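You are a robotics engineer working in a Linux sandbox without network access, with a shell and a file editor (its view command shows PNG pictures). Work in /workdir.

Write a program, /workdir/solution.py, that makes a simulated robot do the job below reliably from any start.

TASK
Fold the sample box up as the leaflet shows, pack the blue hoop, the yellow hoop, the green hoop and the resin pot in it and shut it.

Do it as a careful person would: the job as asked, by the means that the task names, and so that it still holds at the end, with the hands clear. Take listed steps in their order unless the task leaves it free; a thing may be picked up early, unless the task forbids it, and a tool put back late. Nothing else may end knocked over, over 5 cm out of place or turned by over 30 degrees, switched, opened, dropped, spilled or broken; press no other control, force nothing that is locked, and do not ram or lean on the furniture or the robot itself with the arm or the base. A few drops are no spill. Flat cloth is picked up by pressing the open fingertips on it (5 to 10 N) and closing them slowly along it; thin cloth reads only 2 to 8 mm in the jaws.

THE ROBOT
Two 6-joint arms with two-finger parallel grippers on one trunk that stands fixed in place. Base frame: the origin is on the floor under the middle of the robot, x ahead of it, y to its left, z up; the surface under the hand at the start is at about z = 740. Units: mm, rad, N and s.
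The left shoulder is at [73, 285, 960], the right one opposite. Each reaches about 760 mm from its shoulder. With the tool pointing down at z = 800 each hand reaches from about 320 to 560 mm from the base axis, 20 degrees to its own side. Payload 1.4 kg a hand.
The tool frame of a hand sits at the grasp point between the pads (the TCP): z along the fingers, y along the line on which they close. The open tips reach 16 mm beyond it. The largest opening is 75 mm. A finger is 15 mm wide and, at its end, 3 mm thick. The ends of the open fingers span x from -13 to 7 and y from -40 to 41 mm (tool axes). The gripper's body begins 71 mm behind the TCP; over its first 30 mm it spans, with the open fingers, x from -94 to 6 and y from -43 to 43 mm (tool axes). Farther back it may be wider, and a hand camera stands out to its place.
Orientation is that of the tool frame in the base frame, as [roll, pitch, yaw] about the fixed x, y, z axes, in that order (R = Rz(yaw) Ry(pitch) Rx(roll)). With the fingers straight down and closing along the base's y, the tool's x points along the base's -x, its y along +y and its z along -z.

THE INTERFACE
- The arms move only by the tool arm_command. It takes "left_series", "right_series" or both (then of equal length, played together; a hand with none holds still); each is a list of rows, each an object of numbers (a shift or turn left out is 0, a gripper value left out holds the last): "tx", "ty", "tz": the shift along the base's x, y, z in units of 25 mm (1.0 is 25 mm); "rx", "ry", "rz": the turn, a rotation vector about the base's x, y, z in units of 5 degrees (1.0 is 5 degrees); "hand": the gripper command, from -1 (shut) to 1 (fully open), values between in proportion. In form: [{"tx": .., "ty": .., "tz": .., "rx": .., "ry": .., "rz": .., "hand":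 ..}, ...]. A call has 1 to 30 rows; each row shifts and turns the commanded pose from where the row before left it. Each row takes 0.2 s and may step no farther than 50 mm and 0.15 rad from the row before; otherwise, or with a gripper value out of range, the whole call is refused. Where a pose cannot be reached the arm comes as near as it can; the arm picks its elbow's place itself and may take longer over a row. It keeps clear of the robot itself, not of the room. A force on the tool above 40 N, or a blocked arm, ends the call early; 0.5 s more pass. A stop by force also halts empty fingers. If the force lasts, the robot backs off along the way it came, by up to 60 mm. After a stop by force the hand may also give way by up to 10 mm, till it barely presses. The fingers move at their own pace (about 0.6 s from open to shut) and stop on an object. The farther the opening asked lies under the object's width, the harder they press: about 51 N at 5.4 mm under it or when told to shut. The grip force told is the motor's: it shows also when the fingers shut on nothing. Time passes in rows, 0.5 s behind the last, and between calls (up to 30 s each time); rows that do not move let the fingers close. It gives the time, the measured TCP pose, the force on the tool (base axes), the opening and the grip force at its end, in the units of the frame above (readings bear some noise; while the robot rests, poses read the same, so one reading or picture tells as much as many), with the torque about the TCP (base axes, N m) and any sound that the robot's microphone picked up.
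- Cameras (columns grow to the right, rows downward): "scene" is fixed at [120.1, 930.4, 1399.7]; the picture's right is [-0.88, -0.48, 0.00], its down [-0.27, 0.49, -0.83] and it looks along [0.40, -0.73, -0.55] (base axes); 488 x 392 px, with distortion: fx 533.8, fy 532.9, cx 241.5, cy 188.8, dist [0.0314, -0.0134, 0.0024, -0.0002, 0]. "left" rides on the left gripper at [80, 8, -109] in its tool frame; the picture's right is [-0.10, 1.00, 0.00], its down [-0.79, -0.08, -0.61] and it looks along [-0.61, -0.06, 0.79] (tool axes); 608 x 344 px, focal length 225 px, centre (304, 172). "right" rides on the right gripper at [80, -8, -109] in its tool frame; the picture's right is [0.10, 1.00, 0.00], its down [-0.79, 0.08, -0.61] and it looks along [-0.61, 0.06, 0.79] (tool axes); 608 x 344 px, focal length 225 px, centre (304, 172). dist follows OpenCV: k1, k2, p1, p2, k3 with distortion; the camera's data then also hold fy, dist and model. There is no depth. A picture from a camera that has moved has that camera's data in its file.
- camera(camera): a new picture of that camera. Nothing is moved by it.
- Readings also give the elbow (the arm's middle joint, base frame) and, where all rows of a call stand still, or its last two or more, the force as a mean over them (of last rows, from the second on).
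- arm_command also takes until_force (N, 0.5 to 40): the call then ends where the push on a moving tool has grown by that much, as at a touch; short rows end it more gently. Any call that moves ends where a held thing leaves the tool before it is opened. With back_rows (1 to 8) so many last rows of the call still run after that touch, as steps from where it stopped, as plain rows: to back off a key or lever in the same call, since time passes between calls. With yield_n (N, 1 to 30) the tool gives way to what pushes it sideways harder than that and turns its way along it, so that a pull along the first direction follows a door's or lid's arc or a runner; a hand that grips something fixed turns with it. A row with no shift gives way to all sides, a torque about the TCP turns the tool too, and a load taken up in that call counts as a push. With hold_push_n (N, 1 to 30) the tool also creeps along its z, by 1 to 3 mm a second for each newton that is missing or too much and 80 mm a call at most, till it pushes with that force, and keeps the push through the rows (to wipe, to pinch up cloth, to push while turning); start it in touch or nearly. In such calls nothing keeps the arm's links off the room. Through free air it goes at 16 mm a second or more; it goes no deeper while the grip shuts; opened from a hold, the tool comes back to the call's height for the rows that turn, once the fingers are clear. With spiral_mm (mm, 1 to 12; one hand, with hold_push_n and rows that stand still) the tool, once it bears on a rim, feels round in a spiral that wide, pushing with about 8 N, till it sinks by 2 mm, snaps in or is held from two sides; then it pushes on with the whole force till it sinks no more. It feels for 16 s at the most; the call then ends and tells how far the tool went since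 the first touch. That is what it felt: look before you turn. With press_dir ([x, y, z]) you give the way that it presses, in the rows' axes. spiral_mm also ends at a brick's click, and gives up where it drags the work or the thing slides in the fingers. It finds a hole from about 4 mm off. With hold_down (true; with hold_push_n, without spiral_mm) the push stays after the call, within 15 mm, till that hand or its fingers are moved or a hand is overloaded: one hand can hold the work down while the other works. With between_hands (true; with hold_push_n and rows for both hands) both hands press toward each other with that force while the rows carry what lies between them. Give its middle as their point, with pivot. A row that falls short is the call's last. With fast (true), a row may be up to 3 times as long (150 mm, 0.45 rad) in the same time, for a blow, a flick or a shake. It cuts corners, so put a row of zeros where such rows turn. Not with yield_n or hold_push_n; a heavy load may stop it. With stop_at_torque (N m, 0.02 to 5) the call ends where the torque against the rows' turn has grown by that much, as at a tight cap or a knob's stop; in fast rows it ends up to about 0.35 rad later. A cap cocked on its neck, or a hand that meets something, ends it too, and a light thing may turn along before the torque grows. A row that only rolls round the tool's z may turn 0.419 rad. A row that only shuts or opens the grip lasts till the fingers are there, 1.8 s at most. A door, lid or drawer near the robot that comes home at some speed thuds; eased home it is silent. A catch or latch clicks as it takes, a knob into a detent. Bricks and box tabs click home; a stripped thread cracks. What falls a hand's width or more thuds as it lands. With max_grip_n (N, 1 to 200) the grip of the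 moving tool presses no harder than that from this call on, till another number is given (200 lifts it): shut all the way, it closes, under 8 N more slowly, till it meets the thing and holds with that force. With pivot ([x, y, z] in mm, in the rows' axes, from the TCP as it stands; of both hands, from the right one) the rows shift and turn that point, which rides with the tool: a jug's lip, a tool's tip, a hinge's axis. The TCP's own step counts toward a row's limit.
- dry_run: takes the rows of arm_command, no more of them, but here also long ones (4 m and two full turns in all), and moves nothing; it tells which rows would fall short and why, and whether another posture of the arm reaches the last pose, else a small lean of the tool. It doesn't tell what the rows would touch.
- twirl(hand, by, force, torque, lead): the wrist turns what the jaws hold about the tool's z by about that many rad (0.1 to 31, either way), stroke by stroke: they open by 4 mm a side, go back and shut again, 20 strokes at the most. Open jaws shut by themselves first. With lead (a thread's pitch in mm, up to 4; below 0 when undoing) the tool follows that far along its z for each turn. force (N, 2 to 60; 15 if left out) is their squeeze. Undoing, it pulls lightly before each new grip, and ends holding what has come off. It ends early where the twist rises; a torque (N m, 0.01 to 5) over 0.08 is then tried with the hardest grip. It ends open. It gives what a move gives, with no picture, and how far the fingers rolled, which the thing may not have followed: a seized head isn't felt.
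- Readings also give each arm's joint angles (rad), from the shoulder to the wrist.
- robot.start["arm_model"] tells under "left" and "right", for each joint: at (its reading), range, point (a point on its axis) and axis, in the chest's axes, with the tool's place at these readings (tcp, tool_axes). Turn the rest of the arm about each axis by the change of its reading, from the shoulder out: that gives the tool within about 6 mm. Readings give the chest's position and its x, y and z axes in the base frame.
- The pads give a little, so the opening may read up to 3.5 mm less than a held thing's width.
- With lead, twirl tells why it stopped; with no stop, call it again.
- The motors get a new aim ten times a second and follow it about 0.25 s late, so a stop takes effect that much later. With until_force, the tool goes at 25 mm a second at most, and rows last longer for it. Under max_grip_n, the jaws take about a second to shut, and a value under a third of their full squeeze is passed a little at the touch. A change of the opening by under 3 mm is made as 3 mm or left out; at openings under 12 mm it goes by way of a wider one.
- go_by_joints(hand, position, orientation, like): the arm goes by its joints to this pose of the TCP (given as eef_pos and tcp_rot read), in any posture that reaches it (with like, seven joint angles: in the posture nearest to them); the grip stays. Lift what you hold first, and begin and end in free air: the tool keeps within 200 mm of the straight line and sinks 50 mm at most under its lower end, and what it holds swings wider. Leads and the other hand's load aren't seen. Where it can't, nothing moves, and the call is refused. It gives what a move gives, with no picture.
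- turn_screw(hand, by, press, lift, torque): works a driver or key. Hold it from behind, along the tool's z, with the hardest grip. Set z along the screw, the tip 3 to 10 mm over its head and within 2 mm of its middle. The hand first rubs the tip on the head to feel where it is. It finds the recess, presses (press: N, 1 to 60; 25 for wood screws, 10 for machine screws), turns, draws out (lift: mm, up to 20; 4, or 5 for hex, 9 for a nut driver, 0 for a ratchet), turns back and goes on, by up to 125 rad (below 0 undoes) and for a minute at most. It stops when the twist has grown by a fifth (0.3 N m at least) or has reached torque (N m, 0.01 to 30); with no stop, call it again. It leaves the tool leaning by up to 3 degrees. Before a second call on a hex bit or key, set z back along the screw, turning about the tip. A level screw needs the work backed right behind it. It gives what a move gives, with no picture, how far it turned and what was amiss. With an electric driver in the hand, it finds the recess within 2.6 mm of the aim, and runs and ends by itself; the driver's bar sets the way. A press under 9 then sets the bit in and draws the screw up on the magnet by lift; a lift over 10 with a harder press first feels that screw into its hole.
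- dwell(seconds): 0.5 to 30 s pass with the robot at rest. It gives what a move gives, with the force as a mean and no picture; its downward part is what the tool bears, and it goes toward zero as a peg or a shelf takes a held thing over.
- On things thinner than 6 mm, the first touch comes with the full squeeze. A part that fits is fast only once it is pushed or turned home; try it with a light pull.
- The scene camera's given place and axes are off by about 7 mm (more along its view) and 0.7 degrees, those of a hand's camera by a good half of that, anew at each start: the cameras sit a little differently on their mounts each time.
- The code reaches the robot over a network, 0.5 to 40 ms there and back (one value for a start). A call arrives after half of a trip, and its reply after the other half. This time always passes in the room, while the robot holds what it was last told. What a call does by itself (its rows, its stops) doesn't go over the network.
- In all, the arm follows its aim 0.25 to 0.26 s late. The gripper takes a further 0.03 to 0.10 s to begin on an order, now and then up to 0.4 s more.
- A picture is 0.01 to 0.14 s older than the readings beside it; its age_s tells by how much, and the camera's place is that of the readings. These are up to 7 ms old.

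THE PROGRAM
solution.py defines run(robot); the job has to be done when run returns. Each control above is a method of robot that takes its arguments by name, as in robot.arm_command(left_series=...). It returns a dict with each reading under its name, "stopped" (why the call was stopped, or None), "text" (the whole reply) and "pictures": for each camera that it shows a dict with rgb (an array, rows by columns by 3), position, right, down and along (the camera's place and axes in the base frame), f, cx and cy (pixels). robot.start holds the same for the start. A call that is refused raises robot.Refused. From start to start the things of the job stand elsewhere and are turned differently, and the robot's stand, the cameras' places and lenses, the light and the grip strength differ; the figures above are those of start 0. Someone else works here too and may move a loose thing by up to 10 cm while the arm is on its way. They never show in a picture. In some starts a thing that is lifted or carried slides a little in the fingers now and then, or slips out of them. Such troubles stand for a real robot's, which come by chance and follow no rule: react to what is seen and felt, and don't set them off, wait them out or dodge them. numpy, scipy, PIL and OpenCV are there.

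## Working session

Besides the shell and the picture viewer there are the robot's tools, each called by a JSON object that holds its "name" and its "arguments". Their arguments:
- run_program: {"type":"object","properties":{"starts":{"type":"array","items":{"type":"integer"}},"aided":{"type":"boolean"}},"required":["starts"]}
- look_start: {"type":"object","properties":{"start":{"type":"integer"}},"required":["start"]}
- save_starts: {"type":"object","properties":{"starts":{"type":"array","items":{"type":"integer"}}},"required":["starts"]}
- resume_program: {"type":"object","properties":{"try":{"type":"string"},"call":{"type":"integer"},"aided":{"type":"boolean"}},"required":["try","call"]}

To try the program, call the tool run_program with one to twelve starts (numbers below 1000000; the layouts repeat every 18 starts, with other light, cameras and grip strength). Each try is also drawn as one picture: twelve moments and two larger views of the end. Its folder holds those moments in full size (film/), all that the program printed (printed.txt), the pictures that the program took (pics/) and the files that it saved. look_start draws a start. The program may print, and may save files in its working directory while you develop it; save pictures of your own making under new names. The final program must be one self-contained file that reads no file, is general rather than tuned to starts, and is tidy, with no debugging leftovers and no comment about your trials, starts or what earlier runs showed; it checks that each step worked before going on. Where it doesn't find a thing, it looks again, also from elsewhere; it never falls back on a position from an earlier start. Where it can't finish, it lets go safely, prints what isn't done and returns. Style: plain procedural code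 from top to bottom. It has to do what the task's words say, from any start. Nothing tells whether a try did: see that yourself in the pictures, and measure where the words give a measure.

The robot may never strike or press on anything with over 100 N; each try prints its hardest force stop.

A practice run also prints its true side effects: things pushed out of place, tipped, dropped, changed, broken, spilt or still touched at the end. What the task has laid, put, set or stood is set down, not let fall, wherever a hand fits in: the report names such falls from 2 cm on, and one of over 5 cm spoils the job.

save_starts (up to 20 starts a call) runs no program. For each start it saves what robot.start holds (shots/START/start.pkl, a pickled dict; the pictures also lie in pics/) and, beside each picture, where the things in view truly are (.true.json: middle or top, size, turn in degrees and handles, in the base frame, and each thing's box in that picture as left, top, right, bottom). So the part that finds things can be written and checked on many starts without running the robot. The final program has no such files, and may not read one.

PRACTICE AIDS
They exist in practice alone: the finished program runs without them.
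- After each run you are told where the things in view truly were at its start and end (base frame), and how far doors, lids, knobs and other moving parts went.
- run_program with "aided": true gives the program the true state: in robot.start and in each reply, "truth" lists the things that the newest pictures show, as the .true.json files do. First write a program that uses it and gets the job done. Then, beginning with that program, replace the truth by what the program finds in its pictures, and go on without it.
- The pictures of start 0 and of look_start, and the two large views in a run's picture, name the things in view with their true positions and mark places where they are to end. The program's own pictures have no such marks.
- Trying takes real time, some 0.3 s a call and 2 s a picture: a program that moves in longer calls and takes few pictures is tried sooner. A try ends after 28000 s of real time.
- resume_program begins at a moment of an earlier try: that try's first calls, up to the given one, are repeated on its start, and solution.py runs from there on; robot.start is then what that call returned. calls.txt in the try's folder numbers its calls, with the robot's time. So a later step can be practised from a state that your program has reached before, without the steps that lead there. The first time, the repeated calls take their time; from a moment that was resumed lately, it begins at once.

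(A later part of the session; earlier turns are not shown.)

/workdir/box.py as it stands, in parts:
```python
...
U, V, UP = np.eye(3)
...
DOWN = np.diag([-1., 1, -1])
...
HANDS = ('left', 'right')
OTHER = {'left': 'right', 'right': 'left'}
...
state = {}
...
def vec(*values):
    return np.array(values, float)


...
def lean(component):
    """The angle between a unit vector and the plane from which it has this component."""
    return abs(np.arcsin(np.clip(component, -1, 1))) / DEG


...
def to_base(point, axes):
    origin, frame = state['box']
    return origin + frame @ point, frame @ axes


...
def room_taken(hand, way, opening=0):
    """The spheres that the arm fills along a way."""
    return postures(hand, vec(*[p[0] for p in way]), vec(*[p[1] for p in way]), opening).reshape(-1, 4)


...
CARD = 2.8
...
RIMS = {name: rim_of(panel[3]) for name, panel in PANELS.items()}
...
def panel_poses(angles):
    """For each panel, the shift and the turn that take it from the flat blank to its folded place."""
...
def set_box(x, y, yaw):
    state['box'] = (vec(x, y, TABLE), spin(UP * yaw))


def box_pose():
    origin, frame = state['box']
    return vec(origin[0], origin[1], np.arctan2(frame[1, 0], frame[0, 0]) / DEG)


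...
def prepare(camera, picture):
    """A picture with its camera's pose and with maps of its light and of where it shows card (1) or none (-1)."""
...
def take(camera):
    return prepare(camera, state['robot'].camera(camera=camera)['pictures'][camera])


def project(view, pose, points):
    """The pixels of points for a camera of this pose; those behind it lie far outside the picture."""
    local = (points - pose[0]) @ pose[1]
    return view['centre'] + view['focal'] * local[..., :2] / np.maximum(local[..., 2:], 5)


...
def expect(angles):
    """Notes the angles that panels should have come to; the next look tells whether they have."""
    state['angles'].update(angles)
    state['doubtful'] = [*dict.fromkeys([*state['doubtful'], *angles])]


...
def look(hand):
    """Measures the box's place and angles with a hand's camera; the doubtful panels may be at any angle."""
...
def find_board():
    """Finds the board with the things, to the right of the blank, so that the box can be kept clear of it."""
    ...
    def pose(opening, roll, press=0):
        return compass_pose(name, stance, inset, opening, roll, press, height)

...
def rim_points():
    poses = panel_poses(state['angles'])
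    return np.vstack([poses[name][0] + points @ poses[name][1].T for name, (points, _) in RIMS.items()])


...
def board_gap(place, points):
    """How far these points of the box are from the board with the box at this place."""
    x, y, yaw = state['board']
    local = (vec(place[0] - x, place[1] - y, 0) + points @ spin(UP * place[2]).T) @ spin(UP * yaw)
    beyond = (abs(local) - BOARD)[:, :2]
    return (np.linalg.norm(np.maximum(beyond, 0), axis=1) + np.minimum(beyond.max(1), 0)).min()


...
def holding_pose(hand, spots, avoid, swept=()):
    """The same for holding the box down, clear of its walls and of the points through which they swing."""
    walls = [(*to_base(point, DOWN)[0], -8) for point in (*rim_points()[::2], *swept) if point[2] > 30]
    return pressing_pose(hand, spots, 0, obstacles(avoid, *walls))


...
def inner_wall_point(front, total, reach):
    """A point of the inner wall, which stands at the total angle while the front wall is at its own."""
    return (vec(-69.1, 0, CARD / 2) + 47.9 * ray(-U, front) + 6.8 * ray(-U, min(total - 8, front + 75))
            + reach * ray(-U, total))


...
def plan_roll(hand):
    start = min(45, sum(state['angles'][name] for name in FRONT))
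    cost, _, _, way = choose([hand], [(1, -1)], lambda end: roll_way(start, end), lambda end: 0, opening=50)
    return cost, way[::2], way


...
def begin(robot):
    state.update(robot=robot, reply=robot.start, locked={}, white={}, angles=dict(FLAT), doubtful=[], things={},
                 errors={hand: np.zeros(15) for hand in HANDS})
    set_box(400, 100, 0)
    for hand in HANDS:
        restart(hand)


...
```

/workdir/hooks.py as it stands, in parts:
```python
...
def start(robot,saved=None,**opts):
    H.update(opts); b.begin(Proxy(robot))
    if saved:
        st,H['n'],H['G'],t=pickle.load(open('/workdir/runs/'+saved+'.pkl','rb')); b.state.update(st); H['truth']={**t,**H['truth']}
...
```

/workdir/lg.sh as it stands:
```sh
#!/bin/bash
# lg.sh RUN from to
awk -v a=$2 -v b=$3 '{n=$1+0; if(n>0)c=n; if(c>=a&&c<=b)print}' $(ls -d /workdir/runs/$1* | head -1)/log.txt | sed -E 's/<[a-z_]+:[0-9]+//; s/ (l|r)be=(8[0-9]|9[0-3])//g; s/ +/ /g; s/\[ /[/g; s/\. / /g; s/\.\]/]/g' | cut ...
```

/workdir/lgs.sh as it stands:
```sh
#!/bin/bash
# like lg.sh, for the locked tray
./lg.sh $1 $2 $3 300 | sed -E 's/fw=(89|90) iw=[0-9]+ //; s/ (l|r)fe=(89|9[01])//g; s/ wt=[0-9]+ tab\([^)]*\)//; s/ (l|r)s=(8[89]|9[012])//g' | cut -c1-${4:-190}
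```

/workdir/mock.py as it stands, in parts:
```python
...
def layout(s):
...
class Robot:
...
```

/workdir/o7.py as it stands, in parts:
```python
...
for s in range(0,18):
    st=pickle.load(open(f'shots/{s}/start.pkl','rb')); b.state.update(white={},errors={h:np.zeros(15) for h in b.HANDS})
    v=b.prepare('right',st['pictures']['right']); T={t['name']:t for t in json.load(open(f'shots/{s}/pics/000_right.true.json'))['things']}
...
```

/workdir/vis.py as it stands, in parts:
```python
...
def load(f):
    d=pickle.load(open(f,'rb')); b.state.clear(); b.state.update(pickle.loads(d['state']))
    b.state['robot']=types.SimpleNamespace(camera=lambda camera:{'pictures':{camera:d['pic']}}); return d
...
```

```bash
cd /workdir; cat > t15.py <<'EOF'
import sys,glob,pickle,numpy as np,cv2,box as b,vis
from box import *
ims=[]
for d in ['096_start8','095_start16','096_start13','096_start14','095_start6','096_start2']:
    st=pickle.load(open(f'runs/{d}/find_board.pkl','rb'))[0]; state.update(st)
    P=rim_points(); side=P[(abs(P[:,0])<50)&(P[:,1]<-130)]; pose=box_pose(); bd=state['board']
    print(d,pose,bd,'gap %.0f %.0f'%(board_gap(pose,P),board_gap(pose,side)))
    s=int(d.split('start')[1]); pic=pickle.load(open(f'shots/{s}/start.pkl','rb'))['pictures']['scene']
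    state['white']={}; v=prepare('scene',pic); set_box(0,0,0)
    X,Y=np.meshgrid(np.arange(800,0,-2.5),np.arange(500,-400,-2.5),indexing='ij')
    px=project(v,v['pose'],np.stack([X,Y,0*X+740],-1)).astype(np.float32)
    im=cv2.remap(np.ascontiguousarray(pic['rgb'][...,::-1]),px,None,cv2.INTER_LINEAR)
    for x in range(100,800,100): cv2.line(im,(0,int((800-x)/2.5)),(25,int((800-x)/2.5)),(0,0,255)); cv2.putText(im,str(x),(26,int((800-x)/2.5)+4),0,.35,(0,0,255))
    cv2.putText(im,f'{s} x0={pose[0]:.0f}',(200,14),0,.5,(0,0,255)); ims.append(im)
cv2.imwrite('v/a.png',np.vstack([np.hstack(ims[:3]),np.hstack(ims[3:])]))
EOF
python t15.py
```

```text
096_start8 [478.2 247.5   1.2] [ 546.2 -140.5   18. ] gap 152 162
095_start16 [491.8 136.4   8.9] [ 487.8 -181.6   65. ] gap 66 72
096_start13 [461.2 128.4   6.6] [ 405.2 -121.6  112. ] gap 7 7
096_start14 [453.1  71.2  -2.5] [ 381.1 -206.8  137. ] gap 29 34
095_start6 [257.  194.2   4.2] [ 345.  -105.8   96. ] gap 90 91
096_start2 [304.5 148.   -2. ] [ 264.5 -108.    -2. ] gap 37 37
```

View /workdir/v/a.png

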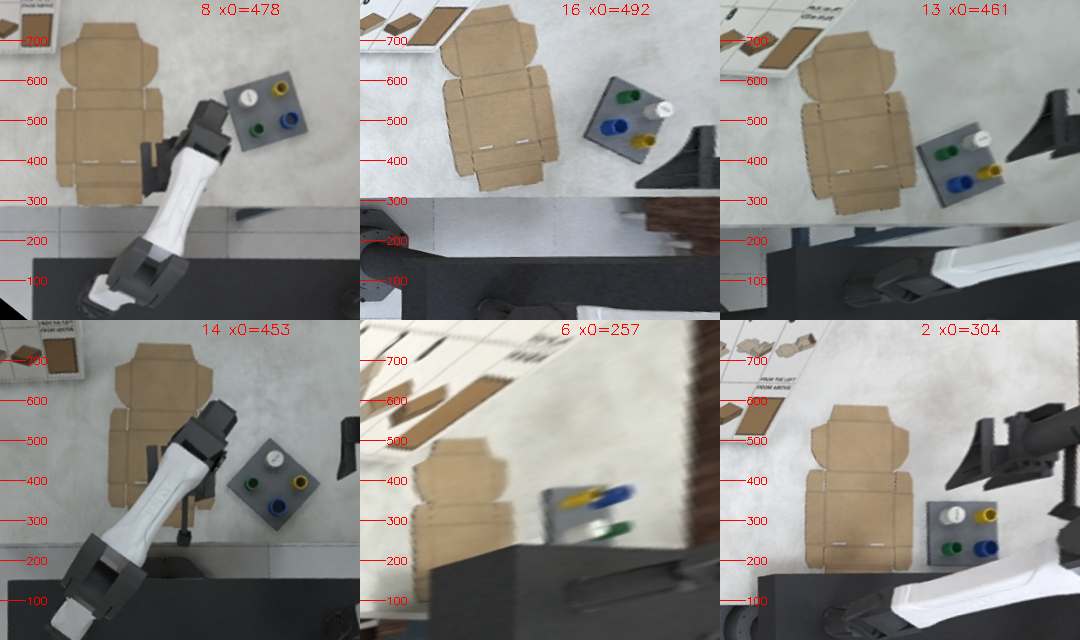

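```bash
cd /workdir; f(){ ./lg.sh $1 $2 $3 300 | grep -E 'compass_pass|LOOK|grip:|touch' | sed -E 's/^([0-9]+) [0-9]+s ([a-z]{4})[a-z_]*:[0-9]+/\1 \2/' | cut -c1-130; }; f 096_start11 100 169; echo; f 096_start0 46 86
```

```text
101 LOOK l observe:905 True 187 1.00 [330.3 23.8 13.9] err [-0.8 2.8 -0.9] ls=65/63
103 LOOK l observe:905 True 180 1.00 [332 19.9 14.5] err [1 -1.1 -0.3]
105 touc L 4 [3.9 -111.8 10.4] e [2.2 -0.1 -0.2] F [0 -2 -0] o64.8 g0 | ls=63 
106 touc L 5 [3.9 -111.8 -3.6] e [2.5 0.1 7.8] F [-1 3 1] o64.8 g0 | ls=63 
107 comp L 4 [3.9 -111.8 4.2] e [-0.3 -0.2 -3.9] F [1 2 21] o64.3 g0 | ls=63 
108 comp L 1 [3.9 -108.3 4.3] e [0.5 -0.9 -3.1] F [-1 0 14] o52.4 g9 | ls=63 
109 grip L 1 [3.9 -108.3 4.3] e [0.6 -1 -3.1] F [0 1 13] o52.4 g7 | ls=63 
110 comp L 7 [3.9 -105.5 7.6] e [0.4 -1.9 -4.5] F [1 -1 23] o52.0 g7 | ls=63 rs=8 
111 comp L 5 [3.9 -103 15.3] e [-1.4 -0.1 -5.8] F [0 0 22] o49.0 g7 | ls=63 rs=26 
112 comp L 5 [3.9 -97.8 21 ] e [-1.1 1.4 -7.9] F [1 -4 10] o43.9 g0 | ls=62 rs=10 
113 comp L 8 [3.9 -101 13 ] e [-1.6 -2.5 -4.2] F [-0 1 12] o44.4 g0 | ls=62 rs=10 
114 comp L 8 [-9.1 -90.4 60.3] e [0.3 1 -1.9] F [1 -2 -1] o53.5 g0 | ls=62 rs=10 
116 LOOK l observe:905 True 180 1.00 [328.7 28.5 13.8] err [-0.4 3.5 0 ] rs=11/10
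118 touc L 4 [3.9 -104.6 10.1] e [-0.6 -0.3 0.1] F [-2 1 1] o74.5 g0 | ls=62 rs=10 
119 touc L 5 [3.9 -104.6 -3.9] e [0.3 -0.7 7.6] F [-1 1 2] o74.5 g0 | ls=62 rs=10 
120 comp L 4 [3.9 -104.6 3.7] e [-1.7 -0.2 -3 ] F [-1 2 21] o74.2 g0 | ls=62 rs=10 
121 comp L 1 [3.9 -101.6 3.8] e [-0.7 -4.8 -2.6] F [-0 -1 13] o64.3 g7 | ls=62 rs=11 
122 grip L 1 [3.9 -101.6 3.8] e [-0.7 -4.9 -2.7] F [-1 -0 14] o64.3 g7 | ls=62 rs=11 
123 comp L 7 [3.9 -98.7 8 ] e [-1.3 -7.1 -3.6] F [0 -2 20] o61.2 g7 | ls=62 rs=21 
124 comp L 5 [3.9 -93.7 16.4] e [-2.1 -5.4 -4.6] F [1 -3 13] o53.9 g3 | ls=62 rs=41 
125 comp L 5 [3.9 -85.8 21.3] e [-3.6 2.5 -7.3] F [-1 -3 10] o45.4 g0 | ls=62 rs=16 
126 comp L 9 [3.9 -92.2 12.4] e [-2.8 -2.1 -3.7] F [0 0 12] o51.0 g0 | ls=62 rs=16 
127 comp L 8 [-9.1 -84 60.1] e [1.8 0.2 -0.3] F [1 -1 -0] o60.8 g0 | ls=62 rs=16 
129 LOOK l observe:905 True 179 1.00 [325.2 48.6 12.9] err [-0.3 3.5 0.1] rs=14/16
131 touc L 4 [3.9 -104.1 10.1] e [-0 1.1 -0.3] F [-0 0 1] o74.7 g0 | ls=62 rs=16 
132 touc L 5 [3.9 -104.1 -3.9] e [0 1.9 7.4] F [0 -1 4] o74.5 g0 | ls=62 rs=16 
133 comp L 4 [3.9 -104.1 3.5] e [-2.3 1.5 -3.1] F [-0 5 20] o74.2 g0 | ls=62 rs=16 
134 comp L 1 [3.9 -101.1 3.6] e [-0.5 -3.3 -2.5] F [1 -3 14] o64.0 g8 | ls=62 rs=16 
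135 grip L 1 [3.9 -101.1 3.6] e [-0.7 -3.6 -2.6] F [0 -1 13] o63.8 g6 | ls=62 rs=16 
136 comp L 7 [3.9 -98 7.4] e [-1.5 -6 -3.7] F [1 -1 21] o61.0 g8 | ls=62 rs=26 
137 comp L 5 [3.9 -93 16 ] e [-2.2 -3.9 -4.4] F [1 -2 13] o54.3 g2 | ls=62 rs=48 
138 comp L 5 [3.9 -85.1 21 ] e [-4.3 4.2 -7.5] F [0 -1 15] o45.1 g2 | ls=62 rs=50 
139 comp L 9 [3.9 -92 12 ] e [-2.8 -1.7 -3.1] F [-1 -0 10] o52.6 g0 | ls=62 rs=22 
140 comp L 8 [-9.1 -84.3 59.8] e [1.2 0.9 -0.9] F [1 -1 -0] o61.0 g0 | ls=62 rs=22 
142 LOOK l observe:905 True 175 0.99 [319.4 69.9 12.4] err [-1.6 2.7 -0.4] rs=26/22
144 touc L 4 [3.9 -100.6 10.1] e [-0.3 3.1 -0.5] F [-0 1 1] o75.0 g0 | ls=62 rs=22 
145 touc L 5 [3.9 -100.6 -3.9] e [1.6 -0.3 6.8] F [-1 1 3] o74.8 g0 | ls=62 rs=22 
146 comp L 4 [3.9 -100.6 2.9] e [-1.2 -0.4 -2.9] F [-1 5 19] o74.5 g0 | ls=62 rs=22 
147 comp L 1 [3.9 -97.5 3.1] e [-0 -3.7 -2.3] F [-0 -2 15] o68.2 g9 | ls=62 rs=22 
148 grip L 1 [3.9 -97.5 3.1] e [0.2 -3.7 -2.2] F [1 -3 15] o68.2 g8 | ls=62 rs=22 
149 comp L 6 [3.9 -96.5 6 ] e [-0.3 -4.1 -3 ] F [1 -1 22] o64.8 g7 | ls=62 rs=30 
150 comp L 5 [3.9 -90.5 14.7] e [-1.3 -3.9 -3.5] F [0 -2 14] o56.2 g3 | ls=62 rs=56 
151 comp L 4 [3.9 -83 18.7] e [-2.6 0.7 -5.2] F [1 -3 10] o47.1 g0 | ls=62 rs=58 
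152 comp L 9 [3.9 -92.1 9.2] e [-1.6 -3.1 -2.7] F [-0 1 13] o58.6 g0 | ls=62 rs=27 
153 comp L 8 [-9.1 -89 57.6] e [0.7 0.3 -0.4] F [1 -1 -1] o67.0 g0 | ls=62 rs=27 
155 LOOK l observe:905 True 169 0.99 [316.8 86.8 11.8] err [-0.6 1.5 0.1] rs=35/27
157 touc L 4 [3.9 -96.6 10.1] e [0.4 0.1 -0.2] F [-1 1 1] o75.0 g0 | ls=62 rs=27 
158 touc L 5 [3.9 -96.6 -3.9] e [0.8 -0.6 6.9] F [-0 1 4] o74.8 g0 | ls=62 rs=27 
159 comp L 4 [3.9 -96.6 3 ] e [-2 -0.2 -3.2] F [-0 2 21] o74.5 g0 | ls=62 rs=27 
160 comp L 1 [3.9 -93.3 3.2] e [-0.4 -4.3 -1.9] F [0 -1 11] o65.1 g1 | ls=62 rs=30 
161 grip L 1 [3.9 -93.3 3.2] e [0.3 -5.4 -2 ] F [-1 -3 16] o60.1 g8 | ls=62 rs=31 
162 comp L 7 [3.9 -87.4 7.2] e [-0.4 -10.8 -2.6] F [1 -1 20] o53.7 g8 | ls=62 rs=44 
163 comp L 6 [3.9 -79.7 15.3] e [-2.4 -2.5 -4.1] F [1 -4 10] o46.2 g0 | ls=62 rs=67 
164 comp L 6 [3.9 -73.9 17.8] e [-5.1 1.6 -6.4] F [1 -3 12] o38.9 g6 | ls=62 rs=71 
165 comp L 6 [3.9 -66.7 12.3] e [-5.6 -4 -0.2] F [-2 3 24] o35.2 g18 | ls=62 rs=75 
166 comp L 16 [3.9 -81.5 12.8] e [-2.1 -0.5 -3.4] F [-1 0 12] o47.9 g0 | ls=61 rs=68 
167 comp L 8 [-9.1 -70.2 60 ] e [0.8 -0.3 -1.3] F [2 -1 -2] o56.2 g0 | ls=61 rs=60 
169 LOOK l observe:905 True 169 0.99 [317.6 97.3 10.7] err [-1.1 1 -0 ] rs=64/60

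46 LOOK r observe:905 True 195 1.00 [392.3 15 9.5] err [3.5 -2.4 -0.3]
48 touc R 4 [3.8 111.8 10.7] e [1.8 1 -0.2] F [-2 -2 0] o65.0 g0 | 
49 touc R 5 [3.8 111.8 -3.3] e [1.7 0.1 6.9] F [-0 -2 4] o64.8 g0 | 
50 comp R 4 [3.8 111.8 3.6] e [-1.4 0.6 -4.1] F [-2 -2 22] o64.8 g0 | 
51 comp R 1 [3.8 108.3 3.7] e [0.4 1.8 -3.6] F [-3 -1 14] o56.2 g11 | 
52 grip R 1 [3.8 108.3 3.7] e [0.4 1.8 -3.6] F [-2 -1 14] o56.2 g11 | 
53 comp R 7 [3.8 107.3 7.1] e [-0.1 1.9 -5.1] F [1 1 22] o56.0 g10 | ls=8 
54 comp R 5 [3.8 104.8 15.4] e [-0.5 0.7 -6.1] F [0 -1 20] o52.8 g9 | ls=28 
55 comp R 5 [3.8 99.1 21.5] e [-1.3 -0.3 -8.6] F [0 3 12] o46.8 g0 | ls=14 
56 comp R 8 [3.8 102.2 12.8] e [-0.6 2.7 -4.2] F [-2 -1 14] o47.4 g0 | ls=14 
57 comp R 8 [-13.3 92.1 58.9] e [0.3 -0.6 -1.9] F [1 1 -1] o56.8 g0 | ls=14 
59 LOOK r observe:905 True 192 1.00 [391.8 9.9 10 ] err [2 -3.5 0.1] ls=14/14
61 touc R 4 [3.8 104 10.5] e [-0.2 -0.1 0.8] F [-2 -2 1] o74.8 g0 | ls=14 
62 touc R 5 [3.8 104 -3.5] e [-0.4 -0.6 7.2] F [1 1 3] o74.8 g0 | ls=14 
63 comp R 4 [3.8 104 3.6] e [-3.7 0.2 -4 ] F [-1 -2 21] o74.6 g0 | ls=14 
64 comp R 1 [3.8 100.9 3.8] e [-1.7 2.1 -3.4] F [-0 1 15] o69.4 g10 | ls=14 
65 grip R 1 [3.8 100.9 3.8] e [-1.6 2.1 -3.3] F [-2 1 14] o69.2 g10 | ls=14 
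66 comp R 7 [3.8 100.5 7.6] e [-2.3 2.2 -4.9] F [-2 -0 21] o66.8 g12 | ls=24 
67 comp R 5 [3.8 95.4 17 ] e [-2.8 0.2 -6.1] F [-0 -1 19] o61.6 g6 | ls=50 
68 comp R 5 [3.8 87.7 23.2] e [-3.5 -0.3 -8.1] F [2 5 11] o53.0 g0 | ls=69 
69 comp R 9 [3.8 95.7 13 ] e [-2.2 3.1 -4.1] F [-1 0 12] o59.6 g0 | ls=33 
70 comp R 8 [-13.3 88.3 59.6] e [-1.7 -2.4 -2.3] F [2 1 -0] o68.8 g0 | ls=33 
72 LOOK r observe:905 True 186 1.00 [392.7 3.9 10.8] err [3 -3.5 -0 ] ls=32/33
74 touc R 4 [3.8 98 10.5] e [0.3 -0.1 0.2] F [-1 -2 1] o74.8 g0 | ls=33 
75 touc R 5 [3.8 98 -3.5] e [0.1 0.5 6.8] F [1 1 2] o74.8 g0 | ls=33 
76 comp R 4 [3.8 98 3.3] e [-2 0.9 -3.9] F [-2 -3 20] o74.6 g0 | ls=33 
77 comp R 1 [3.8 94.9 3.4] e [-0.5 2.5 -3.4] F [0 2 16] o66.4 g6 | ls=34 
78 grip R 1 [3.8 94.9 3.4] e [-0.5 2.8 -3.4] F [-1 1 15] o63.6 g6 | ls=35 
79 comp R 7 [3.8 90.9 7.4] e [-0.7 3.7 -4.8] F [-1 2 23] o58.8 g0 | ls=50 
80 comp R 6 [3.8 81.9 15.9] e [-1.7 2.4 -6.1] F [0 3 16] o47.8 g0 | ls=83 
81 comp R 6 [3.8 74.8 17.7] e [-2.3 0.1 -8.1] F [-0 4 13] o37.4 g0 | ls=104 
82 comp R 6 [3.8 67.6 12.1] e [-2.9 1.6 -8.3] F [-0 3 14] o19.4 g0 | ls=125 
83 comp R 15 [3.8 83.3 14.7] e [-0.5 2.1 -4.2] F [-1 0 11] o49.6 g0 | ls=72 
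84 comp R 8 [-13.3 69.9 59.9] e [1 -1.2 -1.9] F [2 1 -1] o57.8 g0 | ls=67 
86 LOOK r observe:905 True 180 1.00 [392.4 -1.2 11.2] err [0.6 -1.6 0.4] ls=68/67
```

```bash
cd /workdir; f(){ ./lgs.sh $1 $2 $3 300 | grep -E 'compass_pass|LOOK|grip:|touch' | sed -E 's/^([0-9]+) [0-9]+s ([a-z]{4})[a-z_]*:[0-9]+/\1 \2/' | cut -c1-150; }; f 096_start1 533 546; python - <<'EOF'
import re,glob,numpy as np
# max Fz by compass part
mx=[]
for d in glob.glob('/workdir/runs/096_start*'):
    for l in open(d+'/log.txt'):
        m=re.match(r'(\d+) \d+s compass_pass:(\d+)\S* \w \d+ \[.*?\] e \[.*?\] F \[(.*?)\]',l)
        if m:
            F=np.array(m[3].split(),float); mx.append((np.linalg.norm(F),d[-7:],m[1],m[2]))
mx.sort(reverse=True); print(mx[:12])
EOF
```

```text
533 comp L 6 [191.1 -52.6 8.1] e [3.6 6.6 -6.7] F [0 -2 10] o11.5 g1 | lw=95 rw=150 
534 comp L 15 [191.1 -65.7 15 ] e [1.7 1.6 -1.9] F [0 -3 5] o42.0 g0 | lw=95 rw=88 
535 comp L 8 [204.1 -43.8 58.3] e [-0.9 -0.8 -0 ] F [-1 -0 -0] o49.6 g0 | lw=95 rw=78 
537 LOOK l observe:905 True 219 1.00 [344.4 31.4 93 ] err [-3 1.9 -0.3] wt=90/80 iw=90/98 rw=77/78
539 touc L 4 [191.1 -69 13.7] e [2.9 -2 -0.6] F [1 0 1] o67.6 g0 | lw=95 rw=78 
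540 touc L 5 [191.1 -69 -0.3] e [-0.5 -0.3 5.5] F [0 0 5] o67.6 g0 | lw=95 rw=78 
541 comp L 4 [191.1 -69 5.2] e [0.1 0.6 -1.7] F [1 1 21] o67.5 g0 | lw=95 rw=78 
542 comp L 8 [191.1 -62.8 16.4] e [0.8 3.7 -2.7] F [0 3 23] o60.8 g0 | lw=95 rw=89 
543 comp L 7 [191.1 -55.1 17.4] e [2.4 4.5 -4 ] F [-1 -3 9] o47.6 g0 | lw=95 rw=110 
544 comp L 7 [191.1 -46.4 10.8] e [2.1 2 -3.2] F [-0 -3 8] o26.7 g0 | lw=95 rw=143 
545 comp L 6 [191.1 -43.2 4.9] e [0.9 -5.6 -0.5] F [1 1 6] o15.6 g1 | lw=95 rw=172 stopped in row 6 (left hand): the force on the tool passed its limi
546 grip L 1 [192.1 -48.8 4.5] e [-0.4 -4.8 1.7] F [-1 1 5] o27.7 g1 | lw=95 rw=153 
[(np.float64(29.49576240750525), '_start1', '570', '1005'), (np.float64(28.792360097775937), '_start9', '161', '1015'), (np.float64(28.231188426986208), 'start14', '552', '1015'), (np.float64(28.231188426986208), 'start11', '541', '1015'), (np.float64(28.178005607210743), '_start0', '108', '1015'), (np.float64(28.142494558940577), 'start11', '430', '1005'), (np.float64(28.142494558940577), '_start4', '53', '1015'), (np.float64(27.676705006196094), '_start3', '450', '1005'), (np.float64(27.53179979587241), 'start10', '587', '1005'), (np.float64(27.53179979587241), '_start9', '514', '1015'), (np.float64(27.477263328068172), '_start9', '406', '1005'), (np.float64(27.367864366808018), 'start11', '81', '1015')]
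```

```bash
cd /workdir; cp -r src old/src_096; cat > t16.py <<'EOF'
import sys,glob,pickle,re,numpy as np,box as b,mock,types
from box import *
def gaps(hand,pose,sph):
    own=room_taken(hand,[pose,(pose[0]+UP*30,pose[1])],0); return (cdist(own[:,:3],sph[:,:3])-own[:,3:]-sph[:,3]).min()
for s,n in ((0,339),(7,None),(4,None),(10,None),(13,345),(1,None)):
    d=f'runs/096_start{s}'
    if n is None:
        L=[l for l in open(d+'/log.txt')]; i=[k for k,l in enumerate(L) if l.startswith('CHOOSE plan_roll')][0]
        n=int([l for l in L[:i] if ' LOOK ' in l][-1].split()[0])
    k=pickle.load(open(f'{d}/look{n:03d}.pkl','rb')); state.clear(); state.update(pickle.loads(k['state'])); state['robot']=types.SimpleNamespace(camera=lambda camera:{'pictures':{camera:k['pic']}}); look(k['hand'])
    swept = [inner_wall_point(90, total, 52) + V * v for total in range(120, 211, 15) for v in range(-84, 85, 12)]
    P=panel_poses(state['angles']); ears=np.array([(*to_base(P[n][0]+P[n][1]@p,DOWN)[0],0) for n in ('left back ear','right back ear') for p in RIMS[n][0]])
    sw=np.array([(*to_base(p,DOWN)[0],0) for p in swept])
    out=[]
    for hand in HANDS:
        cost,poses,way=plan_roll(hand)
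        if cost>500: continue
        poses=[(poses[0][0] * (1, 1, 0) + UP * 75, poses[0][1]), *poses]; other=room_taken(hand,poses,56)
        for name,us,extra in (('old',(20,40),[]),('new',(8,20,32),[ears+(0,0,0,-2)])):
            more,hold=holding_pose(OTHER[hand],[vec(u, v, CARD) for u in us for v in (-45, -22, 0, 22, 45)],np.vstack([other,*extra]),swept)
            out.append(f'{name} {hand[0]}{cost:.0f}+{more:.0f} {hold[0][:2]} lean{90-lean(hold[1][2,2]):.0f} blade{-hold[1][:2,0]*10} arm{gaps(OTHER[hand],hold,other):.0f} ear{gaps(OTHER[hand],hold,ears):.0f} sw{gaps(OTHER[hand],hold,sw):.0f}')
    print(s,box_pose(),*out,sep='\n   ')
EOF
python t16.py
```

```text
0
   [440.  70. -20.]
   old l2+52 [ 40. -45.] lean30 blade[2. 9.] arm14 ear7 sw29
   new l2+58 [ 32. -45.] lean30 blade[3. 8.] arm10 ear14 sw19
7
   [440.  75. -20.]
   old l4+56 [ 20. -22.] lean45 blade[1. 8.] arm15 ear9 sw24
   new l4+57 [  8. -45.] lean40 blade[1. 8.] arm17 ear16 sw20
4
   [443.  64. -19.]
   old l1+50 [ 40. -45.] lean30 blade[3. 8.] arm16 ear7 sw25
   new l1+56 [  8. -45.] lean40 blade[1. 8.] arm17 ear16 sw20
10
   [440.  70. -20.]
   old l6+50 [ 20. -22.] lean35 blade[5. 8.] arm19 ear13 sw29
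   new l6+54 [  8. -45.] lean30 blade[5. 8.] arm16 ear15 sw18
13
   [440. 110. -20.]
   old l11+49 [ 40. -45.] lean30 blade[3. 8.] arm16 ear8 sw25
   new l11+57 [ 32. -45.] lean30 blade[4. 8.] arm16 ear11 sw28
1
   [440. 105. -20.]
   old l5+50 [ 40. -45.] lean30 blade[3. 8.] arm16 ear8 sw25
   new l5+54 [  8. -45.] lean30 blade[5. 8.] arm16 ear15 sw18
```

```bash
cd /workdir; cat > t17.py <<'EOF'
import sys,glob,pickle,re,numpy as np,box as b,vis,types
from box import *
for d in sorted(glob.glob('runs/096_start*')+glob.glob('runs/095_start*')):
    L=[l for l in open(d+'/log.txt') if ' LOOK ' in l or l.startswith('SAVED')]
    i=[k for k,l in enumerate(L) if l.startswith('SAVED bring_lid')]
    if not i: continue
    j=[k for k,l in enumerate(L) if l.startswith('SAVED raise_wings')]
    ns=[int([l for l in L[:i[0]] if ' LOOK ' in l][-1].split()[0])]+[int(L[k+1].split()[0]) for k in j]
    out=[]
    for n in ns:
        k=vis.load(f'{d}/look{n:03d}.pkl'); names=['left back ear','right back ear']; expect(dict.fromkeys(names,86)); ok=look(k['hand'])
        out+=[f"{state['angles'][x]:.0f}/{k['angles'][x]:.0f}" for x in names]+['|']
    print(d[5:],*out)
EOF
python t17.py
```

```text
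095_start16 90/88 85/84 | 90/88 84/84 |
095_start6 87/88 84/83 | 90/88 84/83 |
096_start1 84/86 87/88 | 87/86 87/88 |
096_start10 90/88 87/88 | 87/88 87/88 |
096_start11 90/89 87/87 | 90/88 87/87 |
096_start14 87/88 87/87 | 90/88 87/87 |
096_start3 87/86 87/87 | 87/86 87/87 |
096_start4 87/86 87/88 | 87/86 87/88 |
096_start7 87/87 78/78 | 87/86 78/78 |
096_start9 87/87 87/88 | 87/87 87/88 |
```

```bash
cd /workdir; for d in runs/096_start* runs/095_start*; do echo -n "${d#runs/} "; grep -E '^[0-9]+ [0-9]+s (set_sides_upright|twist_ear|roll_front_wall):' $d/log.txt | awk '{split($3,a,":"); k=substr(a[1],1,2) $4; if(k!=p || $1>n+6) printf "%s ",k; p=k; n=$1}'; grep -E '^CHOOSE (plan_overbend|plan_roll)' $d/log.txt | awk '{printf "%s%s ",substr($4,1,1),$3}' | cut -c1-60; done; cat build.sh mk.sh
```

```text
096_start0 seL sel twL twL twl twl roL roL roL roL roL roL roL l0 r1136 l8 r0 l3 r1143 l0 r1141 l0 r1140 l0 r1137 l0 r1136 
096_start1 seL sel twL twL twl twl roL l0 r1131 l8 r0 l1 r1138 
096_start10 seL sel twL twL twl twl roL l0 r1118 l8 r0 l7 r1126 
096_start11 seL sel twL twL twl twl roL l0 r1113 l8 r0 l0 r1111 
096_start13 seL sel twL twL twl twl roL roL roL roL roL l0 r1130 l4 r0 l13 r1145 l0 r1132 l0 r1130 l0 r1131 l0 r1130
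096_start14 seL sel twL twL twl twl roL l0 r1096 l10 r0 l4 r1107 
096_start2 096_start3 seL sel twL twL twl twl roL l0 r1129 l4 r2 l6 r1145 
096_start4 seL sel twL twL twl twl roL l0 r1122 l8 r0 l0 r1114 
096_start7 seL sel twL twL twl twl roL l0 r1128 l6 r0 l10 r1140 
096_start8 seL sel twL twL l0 r1141 l4 r4 
096_start9 seL sel twL twL twl twl roL l0 r1123 l6 r0 l6 r1135 
095_start16 seL sel twL twL twl twl roL l0 r1096 l10 r0 l0 r1112 
095_start3 095_start6 seL sel twL twL twl twl roL l0 r1131 l4 r0 l0 r1125 
095_start8 seL sel twL twL l0 r1162 l2 r4 
#!/bin/sh
cd /workdir && cat src/p*.py > box.py && python3 -c "import box"
#!/bin/bash
# solution.py = box.py + inlined dev logger (self-contained)
cd /workdir && ./build.sh && python - <<'P'
h=open('hooks.py').read().replace('import box as b\n','').replace("; shutil.copy('/workdir/box.py','box_used.py')",'')
h=h[:h.index('def which')]+h[h.index('_spot=b.spot_things'):]
h=h.replace("    if saved:\n        st,H['n'],H['G'],t=pickle.load(open('/workdir/runs/'+saved+'.pkl','rb')); b.state.update(st); H['truth']={**t,**H['truth']}\n","")
open('solution.py','w').write(open('box.py').read()+'''

class _G:
    def __getattr__(s, k): return globals()[k]
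    def __setattr__(s, k, v): globals()[k] = v
_ns = {'b': _G()}
exec(%r, _ns)
def run(robot):
    _ns['start'](robot)
    _ns['rest']()
'''%h)
P
python -c "import ast;ast.parse(open('solution.py').read())"
```

```bash
cd /workdir; python - <<'EOF'
import mock,numpy as np,json,glob
from box import *
C={0:(651,230),1:(630,326),2:(495,347),3:(624,323),4:(555,230),5:(603,332),6:(480,377),7:(609,353),8:(666,362),9:(612,341),10:(531,302),11:(567,263),12:(513,335),13:(624,326),14:(651,293),15:(520,233),16:(675,320),17:(594,236)}
for s in range(18):
    pose,bd,th=mock.layout(s); begin(mock.Robot()); set_box(*pose); state['angles']['left side']=62
    P=np.array([to_base(p,DOWN)[0] for p in rim_points()])[:,:2]
    g=[np.linalg.norm(P+(0,dy)-C[s],axis=1).min() for dy in (0,20,40,60)]
    print(s,np.array(g),end=' ; ')
t=json.load(open(glob.glob('shots/13/**/*scene*.true.json',recursive=True)[0])); t=t if isinstance(t,list) else t['things']
print([x['name'] for x in t if 'sample box ' not in x['name']])
EOF
```

```text
0 [95. 80. 60. 40.] ; 1 [38. 18.  2. 18.] ; 2 [85. 65. 45. 25.] ; 3 [15.  5. 13. 33.] ; 4 [88. 68. 48. 28.] ; 5 [218. 202. 187. 171.] ; 6 [49. 29. 12.  3.] ; 7 [ 3.  1. 18. 29.] ; 8 [ 1. 19.  2. 19.] ; 9 [120. 100.  80.  60.] ; 10 [82. 62. 42. 22.] ; 11 [63. 47. 27.  7.] ; 12 [ 2.  3. 15. 32.] ; 13 [45. 25.  5. 15.] ; 14 [100.  80.  60.  40.] ; 15 [ 8. 12.  7. 27.] ; 16 [30. 10. 10. 10.] ; 17 [ 9.  3.  6. 12.] ; ['sample box', 'blue hoop', 'yellow hoop', 'green hoop', 'resin pot', 'sample board']
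```

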